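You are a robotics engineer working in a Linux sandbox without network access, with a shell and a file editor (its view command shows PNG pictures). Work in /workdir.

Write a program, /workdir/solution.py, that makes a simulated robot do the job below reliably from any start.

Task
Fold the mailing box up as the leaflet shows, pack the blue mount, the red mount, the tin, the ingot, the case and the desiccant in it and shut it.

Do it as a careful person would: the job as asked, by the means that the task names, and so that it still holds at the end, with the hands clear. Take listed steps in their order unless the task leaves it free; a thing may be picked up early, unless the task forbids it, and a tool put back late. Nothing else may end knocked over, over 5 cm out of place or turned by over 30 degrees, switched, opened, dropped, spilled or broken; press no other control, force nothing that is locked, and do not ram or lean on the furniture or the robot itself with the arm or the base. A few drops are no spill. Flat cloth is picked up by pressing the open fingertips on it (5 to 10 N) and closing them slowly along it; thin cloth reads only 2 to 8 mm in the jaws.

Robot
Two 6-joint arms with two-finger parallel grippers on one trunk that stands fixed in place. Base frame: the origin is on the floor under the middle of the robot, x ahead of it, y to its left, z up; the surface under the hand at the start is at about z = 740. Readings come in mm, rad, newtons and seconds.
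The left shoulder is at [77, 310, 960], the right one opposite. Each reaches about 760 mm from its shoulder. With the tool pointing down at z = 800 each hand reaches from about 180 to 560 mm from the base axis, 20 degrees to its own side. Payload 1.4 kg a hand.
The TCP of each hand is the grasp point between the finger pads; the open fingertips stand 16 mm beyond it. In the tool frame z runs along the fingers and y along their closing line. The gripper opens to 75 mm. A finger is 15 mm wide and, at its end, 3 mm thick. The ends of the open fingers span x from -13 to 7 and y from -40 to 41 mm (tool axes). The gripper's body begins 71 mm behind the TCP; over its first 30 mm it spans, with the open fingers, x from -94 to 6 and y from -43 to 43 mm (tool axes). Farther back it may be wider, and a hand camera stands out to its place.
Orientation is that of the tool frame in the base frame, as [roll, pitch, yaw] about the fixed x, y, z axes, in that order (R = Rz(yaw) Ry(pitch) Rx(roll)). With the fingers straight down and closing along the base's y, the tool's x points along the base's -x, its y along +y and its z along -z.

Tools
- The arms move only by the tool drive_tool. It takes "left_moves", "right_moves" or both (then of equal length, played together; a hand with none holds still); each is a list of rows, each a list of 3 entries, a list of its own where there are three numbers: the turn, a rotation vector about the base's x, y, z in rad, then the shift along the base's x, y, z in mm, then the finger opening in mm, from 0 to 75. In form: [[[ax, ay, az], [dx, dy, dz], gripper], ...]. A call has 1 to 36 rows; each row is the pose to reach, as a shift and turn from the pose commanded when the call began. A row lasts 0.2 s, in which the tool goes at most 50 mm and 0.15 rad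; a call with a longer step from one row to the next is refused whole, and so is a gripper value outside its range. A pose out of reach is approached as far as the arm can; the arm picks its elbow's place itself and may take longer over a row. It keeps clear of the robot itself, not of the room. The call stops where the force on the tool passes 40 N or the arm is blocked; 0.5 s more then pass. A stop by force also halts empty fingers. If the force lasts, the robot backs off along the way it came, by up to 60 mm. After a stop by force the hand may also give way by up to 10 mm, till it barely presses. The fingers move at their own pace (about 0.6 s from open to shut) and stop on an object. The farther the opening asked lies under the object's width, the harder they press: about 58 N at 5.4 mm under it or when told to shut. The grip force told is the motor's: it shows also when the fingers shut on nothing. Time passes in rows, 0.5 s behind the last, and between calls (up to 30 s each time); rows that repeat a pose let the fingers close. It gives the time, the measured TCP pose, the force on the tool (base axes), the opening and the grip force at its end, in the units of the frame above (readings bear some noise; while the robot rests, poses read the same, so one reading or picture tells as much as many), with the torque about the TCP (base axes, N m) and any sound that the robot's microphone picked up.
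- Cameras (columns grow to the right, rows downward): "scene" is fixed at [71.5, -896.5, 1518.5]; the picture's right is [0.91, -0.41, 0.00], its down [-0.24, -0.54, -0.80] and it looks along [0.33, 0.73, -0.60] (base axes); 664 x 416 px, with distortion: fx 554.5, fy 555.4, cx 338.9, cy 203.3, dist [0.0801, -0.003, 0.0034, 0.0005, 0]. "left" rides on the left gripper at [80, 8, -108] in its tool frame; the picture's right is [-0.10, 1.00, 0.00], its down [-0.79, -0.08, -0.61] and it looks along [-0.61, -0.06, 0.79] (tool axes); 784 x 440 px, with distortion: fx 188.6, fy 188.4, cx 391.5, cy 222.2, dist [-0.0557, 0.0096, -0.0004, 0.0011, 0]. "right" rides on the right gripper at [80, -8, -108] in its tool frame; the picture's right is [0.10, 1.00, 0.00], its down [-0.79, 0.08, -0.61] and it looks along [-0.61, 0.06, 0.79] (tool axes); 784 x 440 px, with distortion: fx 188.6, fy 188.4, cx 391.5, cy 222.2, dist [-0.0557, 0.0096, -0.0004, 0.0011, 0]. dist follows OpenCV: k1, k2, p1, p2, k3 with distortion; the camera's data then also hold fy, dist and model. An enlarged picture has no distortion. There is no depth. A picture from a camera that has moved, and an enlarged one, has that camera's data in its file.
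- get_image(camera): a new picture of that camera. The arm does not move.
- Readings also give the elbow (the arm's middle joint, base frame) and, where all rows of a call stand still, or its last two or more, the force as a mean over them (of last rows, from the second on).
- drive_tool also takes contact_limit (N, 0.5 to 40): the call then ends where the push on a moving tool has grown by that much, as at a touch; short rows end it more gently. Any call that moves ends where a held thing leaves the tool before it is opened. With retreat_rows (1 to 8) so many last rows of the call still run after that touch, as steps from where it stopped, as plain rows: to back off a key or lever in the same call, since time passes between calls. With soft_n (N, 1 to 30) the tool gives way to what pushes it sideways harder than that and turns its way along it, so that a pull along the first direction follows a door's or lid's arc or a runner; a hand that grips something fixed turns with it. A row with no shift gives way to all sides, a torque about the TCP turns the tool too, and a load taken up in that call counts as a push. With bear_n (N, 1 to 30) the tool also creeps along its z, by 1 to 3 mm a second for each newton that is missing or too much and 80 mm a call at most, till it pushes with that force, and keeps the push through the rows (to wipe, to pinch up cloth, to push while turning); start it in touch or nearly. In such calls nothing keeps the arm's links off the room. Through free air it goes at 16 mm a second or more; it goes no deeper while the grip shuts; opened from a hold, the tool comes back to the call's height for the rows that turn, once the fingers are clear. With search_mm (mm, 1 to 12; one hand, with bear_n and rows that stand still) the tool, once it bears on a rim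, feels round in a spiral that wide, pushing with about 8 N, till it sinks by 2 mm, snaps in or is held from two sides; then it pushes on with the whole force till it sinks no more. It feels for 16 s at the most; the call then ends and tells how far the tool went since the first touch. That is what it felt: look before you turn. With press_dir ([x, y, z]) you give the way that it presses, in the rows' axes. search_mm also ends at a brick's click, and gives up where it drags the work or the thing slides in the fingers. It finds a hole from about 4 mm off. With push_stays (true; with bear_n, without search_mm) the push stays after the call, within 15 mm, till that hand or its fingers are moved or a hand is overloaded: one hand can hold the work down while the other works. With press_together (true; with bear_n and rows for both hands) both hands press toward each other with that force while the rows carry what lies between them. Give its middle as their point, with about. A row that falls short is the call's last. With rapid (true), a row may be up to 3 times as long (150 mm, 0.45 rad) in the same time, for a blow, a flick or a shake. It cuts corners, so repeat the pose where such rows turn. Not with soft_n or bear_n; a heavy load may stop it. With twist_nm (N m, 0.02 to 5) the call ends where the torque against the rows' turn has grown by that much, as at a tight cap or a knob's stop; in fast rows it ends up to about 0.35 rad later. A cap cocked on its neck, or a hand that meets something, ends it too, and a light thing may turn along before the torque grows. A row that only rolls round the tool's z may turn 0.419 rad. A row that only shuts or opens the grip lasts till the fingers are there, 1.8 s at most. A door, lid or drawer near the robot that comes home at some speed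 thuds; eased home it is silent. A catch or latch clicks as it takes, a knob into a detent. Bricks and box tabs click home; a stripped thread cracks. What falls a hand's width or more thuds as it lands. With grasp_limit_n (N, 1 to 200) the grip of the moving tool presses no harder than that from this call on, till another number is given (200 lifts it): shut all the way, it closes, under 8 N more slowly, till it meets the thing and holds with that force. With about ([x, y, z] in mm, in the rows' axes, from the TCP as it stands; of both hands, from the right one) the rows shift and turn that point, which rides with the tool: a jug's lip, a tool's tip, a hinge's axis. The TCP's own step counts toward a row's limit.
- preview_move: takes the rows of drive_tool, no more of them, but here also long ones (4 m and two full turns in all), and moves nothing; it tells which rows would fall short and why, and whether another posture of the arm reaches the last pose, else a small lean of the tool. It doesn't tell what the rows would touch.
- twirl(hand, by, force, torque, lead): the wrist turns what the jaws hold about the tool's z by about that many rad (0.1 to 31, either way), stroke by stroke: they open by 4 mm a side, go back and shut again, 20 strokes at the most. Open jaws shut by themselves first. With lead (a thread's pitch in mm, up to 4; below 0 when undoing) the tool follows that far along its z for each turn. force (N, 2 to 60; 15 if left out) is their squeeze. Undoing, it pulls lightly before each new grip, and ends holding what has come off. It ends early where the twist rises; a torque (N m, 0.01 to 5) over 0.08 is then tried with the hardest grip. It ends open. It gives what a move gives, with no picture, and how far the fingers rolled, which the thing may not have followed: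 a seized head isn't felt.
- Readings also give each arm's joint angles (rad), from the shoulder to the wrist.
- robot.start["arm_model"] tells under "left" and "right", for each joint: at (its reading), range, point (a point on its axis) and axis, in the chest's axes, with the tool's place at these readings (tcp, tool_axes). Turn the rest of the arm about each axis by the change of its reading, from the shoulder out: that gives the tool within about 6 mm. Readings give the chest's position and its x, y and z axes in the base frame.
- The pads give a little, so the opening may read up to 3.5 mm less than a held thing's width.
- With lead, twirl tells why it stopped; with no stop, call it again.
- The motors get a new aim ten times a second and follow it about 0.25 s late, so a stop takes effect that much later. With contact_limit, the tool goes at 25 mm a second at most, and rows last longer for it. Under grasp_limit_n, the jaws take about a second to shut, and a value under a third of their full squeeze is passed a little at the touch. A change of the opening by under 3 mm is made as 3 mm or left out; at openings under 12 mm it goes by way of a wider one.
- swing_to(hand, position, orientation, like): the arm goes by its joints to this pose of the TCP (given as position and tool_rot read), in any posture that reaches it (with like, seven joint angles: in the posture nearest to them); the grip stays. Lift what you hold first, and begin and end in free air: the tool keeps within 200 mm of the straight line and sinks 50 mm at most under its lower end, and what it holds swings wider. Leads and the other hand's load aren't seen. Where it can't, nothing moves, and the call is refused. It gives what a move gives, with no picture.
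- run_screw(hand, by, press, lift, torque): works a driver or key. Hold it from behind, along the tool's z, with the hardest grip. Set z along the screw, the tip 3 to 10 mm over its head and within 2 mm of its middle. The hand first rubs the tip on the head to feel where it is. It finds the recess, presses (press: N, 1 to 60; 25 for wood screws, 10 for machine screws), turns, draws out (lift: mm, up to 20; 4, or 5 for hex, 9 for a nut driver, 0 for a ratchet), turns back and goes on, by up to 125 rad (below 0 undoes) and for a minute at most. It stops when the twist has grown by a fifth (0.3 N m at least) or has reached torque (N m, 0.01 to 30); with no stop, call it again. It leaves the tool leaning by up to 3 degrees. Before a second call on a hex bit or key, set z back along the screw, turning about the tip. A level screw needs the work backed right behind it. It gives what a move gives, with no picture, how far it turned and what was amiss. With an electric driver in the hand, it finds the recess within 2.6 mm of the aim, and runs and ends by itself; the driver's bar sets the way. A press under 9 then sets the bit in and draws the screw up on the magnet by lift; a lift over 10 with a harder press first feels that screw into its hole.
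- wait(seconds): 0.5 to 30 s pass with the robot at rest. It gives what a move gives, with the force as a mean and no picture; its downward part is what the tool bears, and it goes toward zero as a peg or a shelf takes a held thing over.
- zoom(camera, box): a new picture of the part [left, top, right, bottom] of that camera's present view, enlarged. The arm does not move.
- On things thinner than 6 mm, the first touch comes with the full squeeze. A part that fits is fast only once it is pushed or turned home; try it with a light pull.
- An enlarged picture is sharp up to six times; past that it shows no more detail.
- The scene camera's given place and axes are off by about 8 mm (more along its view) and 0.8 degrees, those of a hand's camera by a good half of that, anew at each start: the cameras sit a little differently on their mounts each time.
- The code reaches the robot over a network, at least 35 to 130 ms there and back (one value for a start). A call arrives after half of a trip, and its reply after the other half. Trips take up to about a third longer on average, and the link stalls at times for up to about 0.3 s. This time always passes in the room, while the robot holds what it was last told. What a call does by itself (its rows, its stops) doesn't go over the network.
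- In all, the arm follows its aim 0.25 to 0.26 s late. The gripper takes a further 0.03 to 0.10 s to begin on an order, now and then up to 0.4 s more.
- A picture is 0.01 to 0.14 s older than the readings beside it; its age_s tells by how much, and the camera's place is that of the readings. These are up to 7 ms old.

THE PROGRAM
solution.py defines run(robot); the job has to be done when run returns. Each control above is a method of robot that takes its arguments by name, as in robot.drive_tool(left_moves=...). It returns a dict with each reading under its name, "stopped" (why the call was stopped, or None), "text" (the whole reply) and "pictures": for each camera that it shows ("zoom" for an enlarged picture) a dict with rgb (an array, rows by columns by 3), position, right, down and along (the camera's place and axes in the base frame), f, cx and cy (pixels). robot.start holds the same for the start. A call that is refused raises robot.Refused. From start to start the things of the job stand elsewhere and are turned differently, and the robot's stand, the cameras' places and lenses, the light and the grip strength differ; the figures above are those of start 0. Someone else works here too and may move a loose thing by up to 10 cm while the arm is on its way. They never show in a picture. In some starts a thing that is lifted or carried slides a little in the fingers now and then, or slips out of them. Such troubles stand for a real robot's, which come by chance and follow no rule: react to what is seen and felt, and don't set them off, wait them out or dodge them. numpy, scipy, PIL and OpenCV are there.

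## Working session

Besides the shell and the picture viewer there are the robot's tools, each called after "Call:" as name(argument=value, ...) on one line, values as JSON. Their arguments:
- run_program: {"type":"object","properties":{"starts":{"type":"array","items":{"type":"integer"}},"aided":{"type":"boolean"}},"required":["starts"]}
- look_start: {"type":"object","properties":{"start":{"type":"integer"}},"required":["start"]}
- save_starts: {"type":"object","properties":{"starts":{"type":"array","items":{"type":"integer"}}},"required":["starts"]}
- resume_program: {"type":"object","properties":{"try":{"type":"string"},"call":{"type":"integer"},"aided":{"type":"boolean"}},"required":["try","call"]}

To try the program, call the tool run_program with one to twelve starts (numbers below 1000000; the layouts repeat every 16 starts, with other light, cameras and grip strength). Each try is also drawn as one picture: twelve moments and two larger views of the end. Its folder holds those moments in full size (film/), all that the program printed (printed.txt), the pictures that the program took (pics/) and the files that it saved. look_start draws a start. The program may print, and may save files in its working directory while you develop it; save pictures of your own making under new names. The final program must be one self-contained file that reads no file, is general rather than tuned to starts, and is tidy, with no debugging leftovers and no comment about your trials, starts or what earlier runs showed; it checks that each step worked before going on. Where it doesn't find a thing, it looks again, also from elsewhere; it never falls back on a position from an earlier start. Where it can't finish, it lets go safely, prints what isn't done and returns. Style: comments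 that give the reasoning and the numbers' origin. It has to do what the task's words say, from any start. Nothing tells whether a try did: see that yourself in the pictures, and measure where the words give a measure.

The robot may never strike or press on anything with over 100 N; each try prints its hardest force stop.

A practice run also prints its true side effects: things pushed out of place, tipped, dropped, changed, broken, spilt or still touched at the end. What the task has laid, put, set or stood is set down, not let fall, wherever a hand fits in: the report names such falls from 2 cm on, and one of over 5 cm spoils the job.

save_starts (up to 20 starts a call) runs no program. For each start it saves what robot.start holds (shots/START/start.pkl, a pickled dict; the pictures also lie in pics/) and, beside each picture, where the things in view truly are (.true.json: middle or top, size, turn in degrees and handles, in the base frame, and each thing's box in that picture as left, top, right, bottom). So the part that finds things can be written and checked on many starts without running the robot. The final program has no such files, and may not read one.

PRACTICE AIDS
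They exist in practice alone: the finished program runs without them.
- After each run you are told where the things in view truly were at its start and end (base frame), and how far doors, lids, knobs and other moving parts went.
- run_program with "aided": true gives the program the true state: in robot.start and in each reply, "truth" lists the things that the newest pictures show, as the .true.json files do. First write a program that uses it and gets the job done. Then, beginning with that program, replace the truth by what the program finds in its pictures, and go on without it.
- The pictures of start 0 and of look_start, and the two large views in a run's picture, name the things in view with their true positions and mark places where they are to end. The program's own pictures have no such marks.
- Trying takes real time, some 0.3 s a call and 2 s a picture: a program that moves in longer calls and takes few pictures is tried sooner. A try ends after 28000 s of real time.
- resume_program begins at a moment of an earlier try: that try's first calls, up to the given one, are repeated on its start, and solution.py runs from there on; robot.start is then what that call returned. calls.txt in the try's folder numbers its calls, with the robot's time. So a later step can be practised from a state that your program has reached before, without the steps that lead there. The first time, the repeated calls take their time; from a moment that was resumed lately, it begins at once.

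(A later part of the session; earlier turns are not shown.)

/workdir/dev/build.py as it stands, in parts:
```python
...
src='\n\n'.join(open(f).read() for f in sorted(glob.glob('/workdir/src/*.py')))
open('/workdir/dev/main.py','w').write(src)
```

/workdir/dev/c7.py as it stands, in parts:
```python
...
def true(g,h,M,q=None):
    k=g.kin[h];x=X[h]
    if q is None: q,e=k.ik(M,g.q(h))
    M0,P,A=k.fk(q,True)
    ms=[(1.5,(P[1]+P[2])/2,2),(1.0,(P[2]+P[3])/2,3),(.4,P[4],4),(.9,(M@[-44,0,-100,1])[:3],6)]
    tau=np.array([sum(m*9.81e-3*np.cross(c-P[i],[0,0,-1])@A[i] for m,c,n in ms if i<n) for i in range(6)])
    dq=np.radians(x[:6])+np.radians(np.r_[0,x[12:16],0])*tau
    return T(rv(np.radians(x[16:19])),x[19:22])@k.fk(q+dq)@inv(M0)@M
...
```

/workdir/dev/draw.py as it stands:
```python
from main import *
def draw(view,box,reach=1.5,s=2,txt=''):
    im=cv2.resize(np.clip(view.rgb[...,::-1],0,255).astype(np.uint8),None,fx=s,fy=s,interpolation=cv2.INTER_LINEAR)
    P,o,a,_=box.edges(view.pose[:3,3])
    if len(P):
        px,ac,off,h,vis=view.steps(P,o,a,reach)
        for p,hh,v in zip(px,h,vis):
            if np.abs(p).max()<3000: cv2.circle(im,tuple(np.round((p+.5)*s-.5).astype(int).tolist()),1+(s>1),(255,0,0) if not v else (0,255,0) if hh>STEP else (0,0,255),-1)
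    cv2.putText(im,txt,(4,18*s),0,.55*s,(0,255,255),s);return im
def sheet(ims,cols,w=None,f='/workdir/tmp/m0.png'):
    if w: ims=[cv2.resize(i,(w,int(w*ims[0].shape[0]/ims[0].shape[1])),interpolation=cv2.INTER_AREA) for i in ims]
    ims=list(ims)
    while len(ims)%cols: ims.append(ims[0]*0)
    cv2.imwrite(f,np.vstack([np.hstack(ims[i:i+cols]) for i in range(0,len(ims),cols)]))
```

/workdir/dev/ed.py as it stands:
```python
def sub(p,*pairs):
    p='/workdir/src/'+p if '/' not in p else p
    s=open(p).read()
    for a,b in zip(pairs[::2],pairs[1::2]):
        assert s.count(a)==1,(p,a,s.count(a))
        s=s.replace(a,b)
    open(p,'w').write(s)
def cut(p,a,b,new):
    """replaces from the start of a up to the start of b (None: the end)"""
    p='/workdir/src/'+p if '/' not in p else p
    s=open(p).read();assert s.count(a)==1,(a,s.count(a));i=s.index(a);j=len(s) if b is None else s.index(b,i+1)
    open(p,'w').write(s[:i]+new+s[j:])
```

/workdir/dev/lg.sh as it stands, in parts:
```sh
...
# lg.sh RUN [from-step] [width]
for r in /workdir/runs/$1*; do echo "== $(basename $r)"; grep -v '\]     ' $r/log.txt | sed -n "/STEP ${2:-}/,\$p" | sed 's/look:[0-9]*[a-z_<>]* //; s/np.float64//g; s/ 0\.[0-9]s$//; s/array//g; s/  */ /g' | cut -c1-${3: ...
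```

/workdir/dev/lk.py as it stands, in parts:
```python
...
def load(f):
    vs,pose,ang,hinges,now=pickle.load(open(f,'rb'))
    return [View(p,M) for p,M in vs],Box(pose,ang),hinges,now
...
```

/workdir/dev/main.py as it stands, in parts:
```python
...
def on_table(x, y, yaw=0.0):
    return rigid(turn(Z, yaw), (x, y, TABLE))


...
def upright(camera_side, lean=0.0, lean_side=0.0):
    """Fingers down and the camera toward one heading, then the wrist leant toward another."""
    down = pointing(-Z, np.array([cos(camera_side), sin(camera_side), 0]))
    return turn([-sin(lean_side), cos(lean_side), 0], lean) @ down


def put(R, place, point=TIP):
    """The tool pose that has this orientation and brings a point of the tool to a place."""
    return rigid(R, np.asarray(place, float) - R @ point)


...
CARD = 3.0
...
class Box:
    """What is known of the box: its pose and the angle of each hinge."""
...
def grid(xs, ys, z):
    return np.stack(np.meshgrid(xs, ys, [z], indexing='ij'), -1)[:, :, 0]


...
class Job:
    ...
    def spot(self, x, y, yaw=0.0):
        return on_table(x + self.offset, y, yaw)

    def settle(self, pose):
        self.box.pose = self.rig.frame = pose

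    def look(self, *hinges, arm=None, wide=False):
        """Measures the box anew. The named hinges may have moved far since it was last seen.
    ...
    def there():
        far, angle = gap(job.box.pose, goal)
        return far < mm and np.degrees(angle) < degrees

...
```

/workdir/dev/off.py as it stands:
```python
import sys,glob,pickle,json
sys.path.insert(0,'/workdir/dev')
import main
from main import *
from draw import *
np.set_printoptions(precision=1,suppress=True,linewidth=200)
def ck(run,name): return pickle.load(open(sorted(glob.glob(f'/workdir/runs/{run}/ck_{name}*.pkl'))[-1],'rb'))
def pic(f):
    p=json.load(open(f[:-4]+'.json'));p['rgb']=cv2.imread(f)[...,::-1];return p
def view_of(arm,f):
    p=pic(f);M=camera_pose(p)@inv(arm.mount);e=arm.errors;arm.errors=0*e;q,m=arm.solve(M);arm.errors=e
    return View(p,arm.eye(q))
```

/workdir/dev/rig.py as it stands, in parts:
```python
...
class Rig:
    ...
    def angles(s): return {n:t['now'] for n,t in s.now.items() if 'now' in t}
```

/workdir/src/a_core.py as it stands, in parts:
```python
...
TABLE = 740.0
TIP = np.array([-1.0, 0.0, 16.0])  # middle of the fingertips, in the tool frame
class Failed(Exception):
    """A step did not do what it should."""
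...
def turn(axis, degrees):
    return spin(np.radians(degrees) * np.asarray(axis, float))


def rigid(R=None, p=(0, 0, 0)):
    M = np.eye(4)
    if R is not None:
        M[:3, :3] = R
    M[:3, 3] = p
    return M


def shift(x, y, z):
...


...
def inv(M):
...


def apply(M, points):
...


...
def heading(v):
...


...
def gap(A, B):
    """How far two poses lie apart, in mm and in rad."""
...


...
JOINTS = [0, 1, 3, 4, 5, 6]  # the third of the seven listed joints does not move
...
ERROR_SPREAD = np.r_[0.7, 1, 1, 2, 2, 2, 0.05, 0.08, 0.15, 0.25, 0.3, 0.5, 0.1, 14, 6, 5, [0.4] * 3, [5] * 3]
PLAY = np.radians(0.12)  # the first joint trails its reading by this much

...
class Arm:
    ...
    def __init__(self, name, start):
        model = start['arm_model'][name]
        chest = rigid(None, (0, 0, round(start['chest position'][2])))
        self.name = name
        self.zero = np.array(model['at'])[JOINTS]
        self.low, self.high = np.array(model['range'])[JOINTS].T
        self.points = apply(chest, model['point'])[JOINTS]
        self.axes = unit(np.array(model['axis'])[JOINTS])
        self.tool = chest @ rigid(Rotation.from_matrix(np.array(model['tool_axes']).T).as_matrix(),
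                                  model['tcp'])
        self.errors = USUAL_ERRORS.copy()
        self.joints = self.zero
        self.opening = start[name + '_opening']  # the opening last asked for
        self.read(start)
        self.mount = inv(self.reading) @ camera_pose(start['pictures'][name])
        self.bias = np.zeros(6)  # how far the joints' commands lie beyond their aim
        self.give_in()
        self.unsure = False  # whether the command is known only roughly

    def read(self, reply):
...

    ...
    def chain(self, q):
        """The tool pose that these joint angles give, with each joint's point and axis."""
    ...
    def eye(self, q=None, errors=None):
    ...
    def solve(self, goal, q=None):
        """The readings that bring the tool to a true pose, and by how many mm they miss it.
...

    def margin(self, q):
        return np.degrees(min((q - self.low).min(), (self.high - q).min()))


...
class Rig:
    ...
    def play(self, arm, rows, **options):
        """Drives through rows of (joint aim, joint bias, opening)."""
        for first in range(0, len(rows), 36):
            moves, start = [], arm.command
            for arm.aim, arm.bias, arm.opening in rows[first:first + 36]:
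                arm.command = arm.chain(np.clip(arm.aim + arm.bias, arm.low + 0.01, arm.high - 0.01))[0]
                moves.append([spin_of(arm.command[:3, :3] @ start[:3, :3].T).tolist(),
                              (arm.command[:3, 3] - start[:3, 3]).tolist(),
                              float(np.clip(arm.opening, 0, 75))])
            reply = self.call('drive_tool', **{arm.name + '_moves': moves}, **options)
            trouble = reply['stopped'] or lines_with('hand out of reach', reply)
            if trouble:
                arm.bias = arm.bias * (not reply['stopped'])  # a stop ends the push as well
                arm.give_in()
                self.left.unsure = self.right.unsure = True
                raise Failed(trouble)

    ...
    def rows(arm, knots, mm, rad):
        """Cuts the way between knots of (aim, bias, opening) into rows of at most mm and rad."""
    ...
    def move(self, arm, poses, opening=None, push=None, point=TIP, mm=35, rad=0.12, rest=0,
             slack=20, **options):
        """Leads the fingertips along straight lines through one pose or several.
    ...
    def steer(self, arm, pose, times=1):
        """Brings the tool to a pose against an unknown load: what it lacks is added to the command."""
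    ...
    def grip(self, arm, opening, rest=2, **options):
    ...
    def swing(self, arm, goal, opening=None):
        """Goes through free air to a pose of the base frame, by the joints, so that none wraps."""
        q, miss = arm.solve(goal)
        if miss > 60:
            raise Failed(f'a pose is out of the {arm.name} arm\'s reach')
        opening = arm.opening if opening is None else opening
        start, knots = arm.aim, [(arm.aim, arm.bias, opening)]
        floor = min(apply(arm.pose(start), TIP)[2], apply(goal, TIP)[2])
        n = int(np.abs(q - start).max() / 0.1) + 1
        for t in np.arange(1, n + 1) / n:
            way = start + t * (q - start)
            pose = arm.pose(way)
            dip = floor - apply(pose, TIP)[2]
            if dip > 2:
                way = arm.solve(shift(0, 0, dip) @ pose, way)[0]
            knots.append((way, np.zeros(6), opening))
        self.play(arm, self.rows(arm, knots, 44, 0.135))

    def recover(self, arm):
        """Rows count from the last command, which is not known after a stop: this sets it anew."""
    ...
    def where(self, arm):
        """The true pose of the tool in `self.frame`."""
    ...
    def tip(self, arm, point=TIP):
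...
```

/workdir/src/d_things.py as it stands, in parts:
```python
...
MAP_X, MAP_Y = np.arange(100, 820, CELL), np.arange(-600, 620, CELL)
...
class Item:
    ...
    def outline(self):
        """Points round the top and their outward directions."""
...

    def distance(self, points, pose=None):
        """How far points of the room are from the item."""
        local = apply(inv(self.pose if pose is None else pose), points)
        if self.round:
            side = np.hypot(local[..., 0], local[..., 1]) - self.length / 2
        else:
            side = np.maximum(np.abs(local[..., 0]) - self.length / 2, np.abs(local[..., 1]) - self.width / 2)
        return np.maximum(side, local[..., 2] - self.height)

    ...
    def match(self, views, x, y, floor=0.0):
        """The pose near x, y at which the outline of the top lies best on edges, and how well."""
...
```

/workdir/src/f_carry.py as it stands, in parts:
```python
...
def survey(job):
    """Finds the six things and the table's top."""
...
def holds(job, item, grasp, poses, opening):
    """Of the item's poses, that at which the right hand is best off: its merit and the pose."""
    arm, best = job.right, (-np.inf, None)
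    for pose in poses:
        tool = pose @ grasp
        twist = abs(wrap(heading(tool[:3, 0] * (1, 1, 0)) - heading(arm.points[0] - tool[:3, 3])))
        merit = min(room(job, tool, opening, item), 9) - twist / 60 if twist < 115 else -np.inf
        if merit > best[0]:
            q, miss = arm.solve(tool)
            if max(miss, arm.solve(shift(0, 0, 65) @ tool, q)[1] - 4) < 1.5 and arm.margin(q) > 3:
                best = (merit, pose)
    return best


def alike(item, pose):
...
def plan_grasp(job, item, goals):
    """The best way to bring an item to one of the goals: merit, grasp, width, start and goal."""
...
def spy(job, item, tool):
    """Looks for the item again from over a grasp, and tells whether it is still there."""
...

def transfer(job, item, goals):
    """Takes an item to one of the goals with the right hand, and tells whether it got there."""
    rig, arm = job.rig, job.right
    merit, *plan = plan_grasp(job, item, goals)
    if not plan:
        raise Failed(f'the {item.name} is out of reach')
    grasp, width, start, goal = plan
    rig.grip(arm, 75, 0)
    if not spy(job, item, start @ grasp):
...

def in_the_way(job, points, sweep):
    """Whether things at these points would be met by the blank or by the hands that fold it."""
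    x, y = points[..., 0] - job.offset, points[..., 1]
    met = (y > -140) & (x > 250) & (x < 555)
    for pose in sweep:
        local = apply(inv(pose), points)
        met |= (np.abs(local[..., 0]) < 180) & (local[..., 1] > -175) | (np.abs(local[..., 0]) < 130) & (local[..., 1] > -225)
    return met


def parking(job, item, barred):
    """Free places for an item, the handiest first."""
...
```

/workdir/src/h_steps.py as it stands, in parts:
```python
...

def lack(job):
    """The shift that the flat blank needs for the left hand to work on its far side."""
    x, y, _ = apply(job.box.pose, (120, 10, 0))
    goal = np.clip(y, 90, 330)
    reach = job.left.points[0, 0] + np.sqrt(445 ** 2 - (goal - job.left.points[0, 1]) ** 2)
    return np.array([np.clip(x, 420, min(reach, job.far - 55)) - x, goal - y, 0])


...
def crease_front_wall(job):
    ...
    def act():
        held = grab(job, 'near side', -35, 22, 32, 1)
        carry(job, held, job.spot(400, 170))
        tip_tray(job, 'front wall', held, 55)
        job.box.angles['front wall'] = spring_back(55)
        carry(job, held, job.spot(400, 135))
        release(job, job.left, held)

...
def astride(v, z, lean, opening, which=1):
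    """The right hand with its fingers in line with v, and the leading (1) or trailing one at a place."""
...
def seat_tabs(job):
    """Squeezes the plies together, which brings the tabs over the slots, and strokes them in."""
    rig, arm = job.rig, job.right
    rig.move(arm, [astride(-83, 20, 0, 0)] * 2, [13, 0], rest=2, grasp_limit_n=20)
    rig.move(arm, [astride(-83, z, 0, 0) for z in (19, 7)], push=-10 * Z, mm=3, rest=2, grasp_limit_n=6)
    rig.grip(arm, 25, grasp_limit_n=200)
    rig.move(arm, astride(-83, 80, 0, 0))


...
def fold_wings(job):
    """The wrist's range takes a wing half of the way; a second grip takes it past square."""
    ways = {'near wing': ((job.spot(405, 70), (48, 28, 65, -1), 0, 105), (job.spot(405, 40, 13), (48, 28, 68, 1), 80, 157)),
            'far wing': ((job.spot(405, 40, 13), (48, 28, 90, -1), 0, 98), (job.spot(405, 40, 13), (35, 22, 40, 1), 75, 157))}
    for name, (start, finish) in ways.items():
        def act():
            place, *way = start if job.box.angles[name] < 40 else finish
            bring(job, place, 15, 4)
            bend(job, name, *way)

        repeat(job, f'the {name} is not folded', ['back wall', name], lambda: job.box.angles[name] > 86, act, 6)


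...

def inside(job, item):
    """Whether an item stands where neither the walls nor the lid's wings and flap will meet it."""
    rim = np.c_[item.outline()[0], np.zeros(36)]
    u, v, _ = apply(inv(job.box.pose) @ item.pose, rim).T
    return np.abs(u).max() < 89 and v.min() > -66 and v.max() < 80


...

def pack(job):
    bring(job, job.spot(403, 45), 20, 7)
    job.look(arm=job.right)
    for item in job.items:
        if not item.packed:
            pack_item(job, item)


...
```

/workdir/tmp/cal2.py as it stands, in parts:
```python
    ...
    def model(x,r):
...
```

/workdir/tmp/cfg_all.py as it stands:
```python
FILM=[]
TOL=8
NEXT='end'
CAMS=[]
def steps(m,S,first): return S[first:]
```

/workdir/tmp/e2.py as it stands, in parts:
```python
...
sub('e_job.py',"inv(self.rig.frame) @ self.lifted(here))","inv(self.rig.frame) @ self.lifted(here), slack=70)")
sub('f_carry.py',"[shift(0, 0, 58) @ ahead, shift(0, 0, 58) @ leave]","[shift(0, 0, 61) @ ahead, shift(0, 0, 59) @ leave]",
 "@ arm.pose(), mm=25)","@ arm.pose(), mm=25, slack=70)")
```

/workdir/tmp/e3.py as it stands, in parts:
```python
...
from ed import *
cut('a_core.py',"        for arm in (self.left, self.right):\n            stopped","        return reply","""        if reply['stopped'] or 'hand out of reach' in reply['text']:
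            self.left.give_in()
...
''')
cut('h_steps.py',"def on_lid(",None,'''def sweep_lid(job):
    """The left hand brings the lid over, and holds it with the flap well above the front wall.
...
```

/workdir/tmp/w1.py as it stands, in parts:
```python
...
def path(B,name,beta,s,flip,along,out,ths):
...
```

```bash
cd /workdir && cp tmp/cfg_all.py dev/cfg.py && cat dev/ed.py && cat > tmp/e1.py <<'E'
import sys;sys.path.insert(0,'/workdir/dev')
from ed import *
sub('a_core.py',"""        self.points = apply(chest, model['point'])[JOINTS]
""","""        self.low[2] = ELBOW
        self.points = apply(chest, model['point'])[JOINTS]
""","""PLAY = np.radians(0.12)""","""ELBOW = 0.55  # at 0.25 rad the arm is straight; near that it wobbles and reads false forces
PLAY = np.radians(0.12)""",
"""            if trouble:
                arm.bias = arm.bias * (not reply['stopped'])  # a stop ends the push as well
""","""            astray = arm.lag() > 50
            if trouble or astray:
                arm.bias = arm.bias * (not reply['stopped'] and not astray)  # these end a push
""","raise Failed(trouble)","raise Failed(trouble or f'the {arm.name} hand is not where it was sent')",
"""    def margin(self, q):""","""    def lag(self):
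        \"\"\"How far the tool is from its aim; in free air, friction makes that 12 mm at most.\"\"\"
        return gap(self.chain(self.aim)[0], self.chain(self.joints)[0])[0]

    def margin(self, q):""",
"""        self.play(arm, self.rows(arm, knots, 44, 0.135))
""","""        self.play(arm, self.rows(arm, knots, 44, 0.135))
        arm.unsure = arm.unsure or arm.lag() > 18
""")
sub('f_carry.py',"""            if max(miss, arm.solve(shift(0, 0, 65) @ tool, q)[1] - 4) < 1.5 and arm.margin(q) > 3:
                best = (merit, pose)
""","""            merit -= 12 * max(0, 0.9 - q[2])  # a stretched arm is unsteady
            if (merit > best[0] and miss < 1.5 and arm.margin(q) > 3
                    and arm.solve(shift(0, 0, 65) @ tool, q)[1] < 12):
                best = (merit, pose)
""")
cut('f_carry.py',"def transfer(job","def in_the_way",'''def convey(job, take, leave):
    """Carries what the right hand holds from one pose to another and sets it down.

    It is carried low, so that it would not fall far, and only raised to pass the box's walls.
    """
    rig, arm = job.rig, job.right
    front = job.box.pose[1, 3] - 140 if job.box.angles['near side'] > 45 else np.inf
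    height = 62 if take[1, 3] > front - 20 else 34
    rig.move(arm, shift(0, 0, height) @ take, mm=15)
    if leave[1, 3] > front + 50:
        # On the way in, the hand turns with the arm, so that the wrist's roll stays as it is.
        place = np.array([leave[0, 3], front, leave[2, 3]])
        more = heading(place - arm.points[0]) - heading(leave[:3, 3] - arm.points[0])
        ahead = rigid(turn(Z, more) @ leave[:3, :3], place)
        rig.swing(arm, shift(0, 0, height) @ ahead)
        rig.move(arm, [shift(0, 0, 61) @ ahead, shift(0, 0, 59) @ leave], mm=25, slack=40)
    else:
        rig.swing(arm, shift(0, 0, height) @ leave)
    rig.move(arm, shift(0, 0, 26) @ leave, mm=20)
    rig.steer(arm, shift(0, 0, 24) @ leave)
    rig.move(arm, shift(0, 0, -2) @ leave, mm=10)


def transfer(job, item, goals):
    """Takes an item to one of the goals with the right hand, and tells whether it got there."""
    def held():
        return abs(arm.width - width) < 6

    rig, arm = job.rig, job.right
    merit, *plan = plan_grasp(job, item, goals)
    if not plan:
        raise Failed(f'the {item.name} is out of reach')
    grasp, width, start, goal = plan
    rig.grip(arm, 75, 0)
    if not spy(job, item, start @ grasp):
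        return False
    take = min(alike(item, item.pose), key=lambda pose: gap(pose, start)[1]) @ grasp
    frame, rig.frame, done = rig.frame, np.eye(4), False
    try:
        rig.move(arm, shift(0, 0, 35) @ take, min(width + 20, 75))
        rig.move(arm, take, mm=12)
        rig.grip(arm, 0, 3, grasp_limit_n=30)
        if held():
            convey(job, take, goal @ grasp)
            done, item.pose = held(), goal
    except Failed:
        with contextlib.suppress(Failed):
            rig.grip(arm, arm.opening)
            if held() and rig.tip(arm)[2] > TABLE + 20:  # it is not let fall, but put back
                rig.move(arm, shift(0, 0, TABLE + 68 - rig.tip(arm)[2]) @ arm.pose(), mm=15, slack=70)
                rig.swing(arm, shift(0, 0, 60) @ take)
                rig.move(arm, take, mm=12)
    finally:
        rig.frame = frame
    rig.grip(arm, min(width + (8 if done else 20), 75), 1, grasp_limit_n=200)
    rig.move(arm, inv(frame) @ shift(0, 0, max(0, TABLE + 85 - apply(arm.pose(), TIP)[2])) @ arm.pose(),
             mm=25, slack=70)
    return done


''')
sub('h_steps.py',"""    rig.grip(arm, 25, grasp_limit_n=200)
    rig.move(arm, astride(-83, 80, 0, 0))""","""    rig.move(arm, rig.where(arm), mm=8)  # the push ends before the fingers open
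    rig.grip(arm, 25, grasp_limit_n=200)
    rig.move(arm, astride(-83, 80, 0, 0))""",
"(48, 28, 65, -1), 0, 105)","(48, 28, 65, -1), 30, 105)")
s=open('/workdir/src/h_steps.py').read().replace('job.spot(400, 135)','job.spot(*TRAY)').replace('def lack(job):','TRAY = (394, 120)  # where both hands reach the tray well\n\n\ndef lack(job):');open('/workdir/src/h_steps.py','w').write(s)
cut('h_steps.py',"def inside(job","def pack(job",'''def inside(job, item, pose, margin=0):
    """Whether an item stands where neither the walls nor the lid's wings and flap will meet it."""
    u, v, _ = apply(inv(job.box.pose), item.rim(pose)).T
    return min(89 - np.abs(u).max(), v.min() + 66, 80 - v.max()) > margin


def slot_for(job, item):
    """The item's slot, shifted if what is packed already leaves no room there for the fingers."""
    def worth(way):
        pose = job.box.pose @ rigid(turn(Z, yaw), (u + way[0], v + way[1], CARD))
        space = min([other.distance(item.rim(pose)).min() for other in job.items if other.packed] + [12])
        return space - 0.4 * np.hypot(*way) - 99 * (not inside(job, item, pose, 6)), pose

    u, v, yaw = item.slot
    return max(map(worth, itertools.product(range(-18, 19, 3), repeat=2)), key=lambda pair: pair[0])[1]


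def pack_item(job, item):
    """Brings an item to its slot, by way of a handier place if it can't be taken well for that."""
    def best(choices):
        return max(((plan_grasp(job, item, goals)[0], goals) for goals in choices), key=lambda pair: pair[0])

    wanted, leeway = [9, -5], 14  # merits under which it is set aside first; how far off it may stand
    for _ in range(10):
        slot = slot_for(job, item)
        merit, goals = best([alike(item, slot)])
        if wanted and merit < wanted[0]:
            barred = grid(MAP_X, MAP_Y, TABLE)[..., 1] > job.box.pose[1, 3] - 175
            other, places = best([[], *parking(job, item, barred)])
            if other > merit + 4:
                if transfer(job, item, places):
                    wanted.pop(0)
                else:
                    survey(job)
                continue
        if transfer(job, item, goals):
            item.pose, quality = item.match(job.look(arm=job.right), *slot[:2, 3], CARD)
            say('PLACED', item.name, apply(inv(job.box.pose), item.pose[:3, 3]), apply(inv(job.box.pose), slot[:3, 3]), quality, merit)
            item.packed = quality > 0.4 and inside(job, item, item.pose) and gap(item.pose, slot)[0] < leeway
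            if item.packed:
                return
            leeway = np.inf
        survey(job)
    raise Failed(f'the {item.name} is not packed')


''')
sub('d_things.py',"""    def distance(self, points, pose=None):
        \"\"\"How far points of the room are from the item.\"\"\"
        local = apply(inv(self.pose if pose is None else pose), points)
""","""    def rim(self, pose):
        \"\"\"Points of the room round its foot, were it at this pose.\"\"\"
        return apply(pose, np.c_[self.outline()[0], np.zeros(36)])

    def distance(self, points):
        \"\"\"How far points of the room are from the item.\"\"\"
        local = apply(inv(self.pose), points)
""")
E
python3 tmp/e1.py && python3 dev/build.py; grep -n "distance(" src/*.py | cut -c1-140; ls shots | head -20; ls shots/0; head -c 700 shots/0/*scene*.true.json
```

```text
def sub(p,*pairs):
    p='/workdir/src/'+p if '/' not in p else p
    s=open(p).read()
    for a,b in zip(pairs[::2],pairs[1::2]):
        assert s.count(a)==1,(p,a,s.count(a))
        s=s.replace(a,b)
    open(p,'w').write(s)
def cut(p,a,b,new):
    """replaces from the start of a up to the start of b (None: the end)"""
    p='/workdir/src/'+p if '/' not in p else p
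    s=open(p).read();assert s.count(a)==1,(a,s.count(a));i=s.index(a);j=len(s) if b is None else s.index(b,i+1)
    open(p,'w').write(s[:i]+new+s[j:])
src/d_things.py:70:    def distance(self, points):
src/f_carry.py:31:    gaps += [other.distance(points).min() for other in job.items if other is not item]
src/f_carry.py:62:    others = [other.distance(points) > 12 for other in job.items if other is not item and other.pose is not None]
src/f_carry.py:196:    space = np.min([other.distance(points) for other in job.items if other is not item], axis=0)
src/h_steps.py:209:        space = min([other.distance(item.rim(pose)).min() for other in job.items if other.packed] + [12])
0
1
10
11
12
13
14
15
2
3
4
5
6
7
8
9
pics
start.pklhead: cannot open 'shots/0/*scene*.true.json' for reading: No such file or directory
```

```bash
cd /workdir && ls shots/0/pics; cat > tmp/p1.py <<'E'
import sys;sys.path.insert(0,'/workdir/dev')
from off import *
job=ck('090_start116','pack')[0];arm=job.right;arm.low[2]=ELBOW
job.settle(on_table(403,45));job.far=571;job.leaflet_end=-81
for off in (-26,0,26):
    arm.errors[13]=off;o=[]
    for it in job.items: it.packed=False;it.pose=on_table(0,-900)
    for it in job.items:
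        it.pose=on_table(380,-250,20);s=slot_for(job,it);p=plan_grasp(job,it,alike(it,s))
        q=arm.solve(p[4]@p[1])[0];o.append((it.name[:4],apply(inv(job.box.pose),s[:3,3])[:2],round(p[0]),round(np.degrees(np.arccos(-p[1][2,2]))),round(q[2],2)));it.pose=s;it.packed=True
    print(off,*o)
    B=on_table(*TRAY)
    print([round(arm.solve(B@P)[0][2],2) for P in (astride(-50,43,0,44),astride(-83,80,0,0),astride(-62,18,0,32),put(upright(270, 8, -130), (50, -82, 52)),astride(-60,80,5,46))])
far=[]
for s in range(16):
    T={}
    for f in glob.glob(f'/workdir/shots/{s}/pics/*.true.json'):
        d=json.load(open(f));d=d['things'] if isinstance(d,dict) and 'things' in d else d
        for t in d: T[t['name']]=t
    job.box=Box(on_table(420,300));job.far=900;o=[]
    for it in job.items: it.packed=False;it.pose=on_table(*T[it.name]['centre'][:2],T[it.name]['yaw'])
    for it in job.items:
        ms=[]
        for off in (-20,0,20):
            arm.errors[13]=off;ms.append(plan_grasp(job,it,alike(it,on_table(400,-560))+alike(it,on_table(400,-560,90))+alike(it,on_table(400,-560,45))+alike(it,on_table(400,-560,135)))[0])
        if min(ms)<6: o.append((it.name[:4],it.pose[:2,3],np.round(ms)))
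    print(s,*o)
E
time python3 tmp/p1.py 2>&1 | sed 's/array//g; s/np.float64//g; s/  */ /g' | cut -c1-400
```

```text
000_left.json
000_left.png
000_left.true.json
000_right.json
000_right.png
000_right.true.json
000_scene.json
000_scene.png
000_scene.true.json
-26 ('blue', ([52., 44.]), 13, 30, (1.12)) ('red ', ([ 0., 44.]), 15, 20, (1.06)) ('tin', ([-55., 42.]), 16, 0, (0.89)) ('ingo', ([ 52., -26.]), 11, 20, (0.96)) ('case', ([ 3., -24.]), 13, 10, (1.07)) ('desi', ([-50., -28.]), 17, 0, (1.16))
[(0.84), (0.83), (0.93), (0.57), (1.0)]
0 ('blue', ([52., 44.]), 13, 30, (1.28)) ('red ', ([ 0., 44.]), 15, 0, (0.82)) ('tin', ([-55., 42.]), 16, 0, (1.08)) ('ingo', ([ 52., -26.]), 14, 10, (0.9)) ('case', ([ 3., -24.]), 14, 0, (0.95)) ('desi', ([-50., -28.]), 17, 0, (1.31))
[(1.04), (1.04), (1.12), (0.83), (1.18)]
26 ('blue', ([52., 44.]), 13, 30, (1.4)) ('red ', ([ 0., 44.]), 16, 10, (0.97)) ('tin', ([-55., 42.]), 16, 0, (1.23)) ('ingo', ([ 52., -26.]), 14, 10, (1.1)) ('case', ([ 3., -24.]), 14, 0, (1.13)) ('desi', ([-50., -28.]), 17, 0, (1.44))
[(1.2), (1.2), (1.27), (1.03), (1.32)]
0
1 ('blue', ([ 217., -164.]), ([4., 4., 4.]))
2
3 ('desi', ([ 719., -162.]), ([-inf, -6., 10.]))
4
5
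6
7 ('ingo', ([ 696., -197.]), ([-7., 11., 13.]))
8
9 ('blue', ([ 214., -107.]), ([5., 5., 5.]))
10
11
12
13
14
15 ('blue', ([648., -8.]), ([-11., 10., 13.]))
real	1m49.818s
user	1m48.737s
sys	0m0.103s
```

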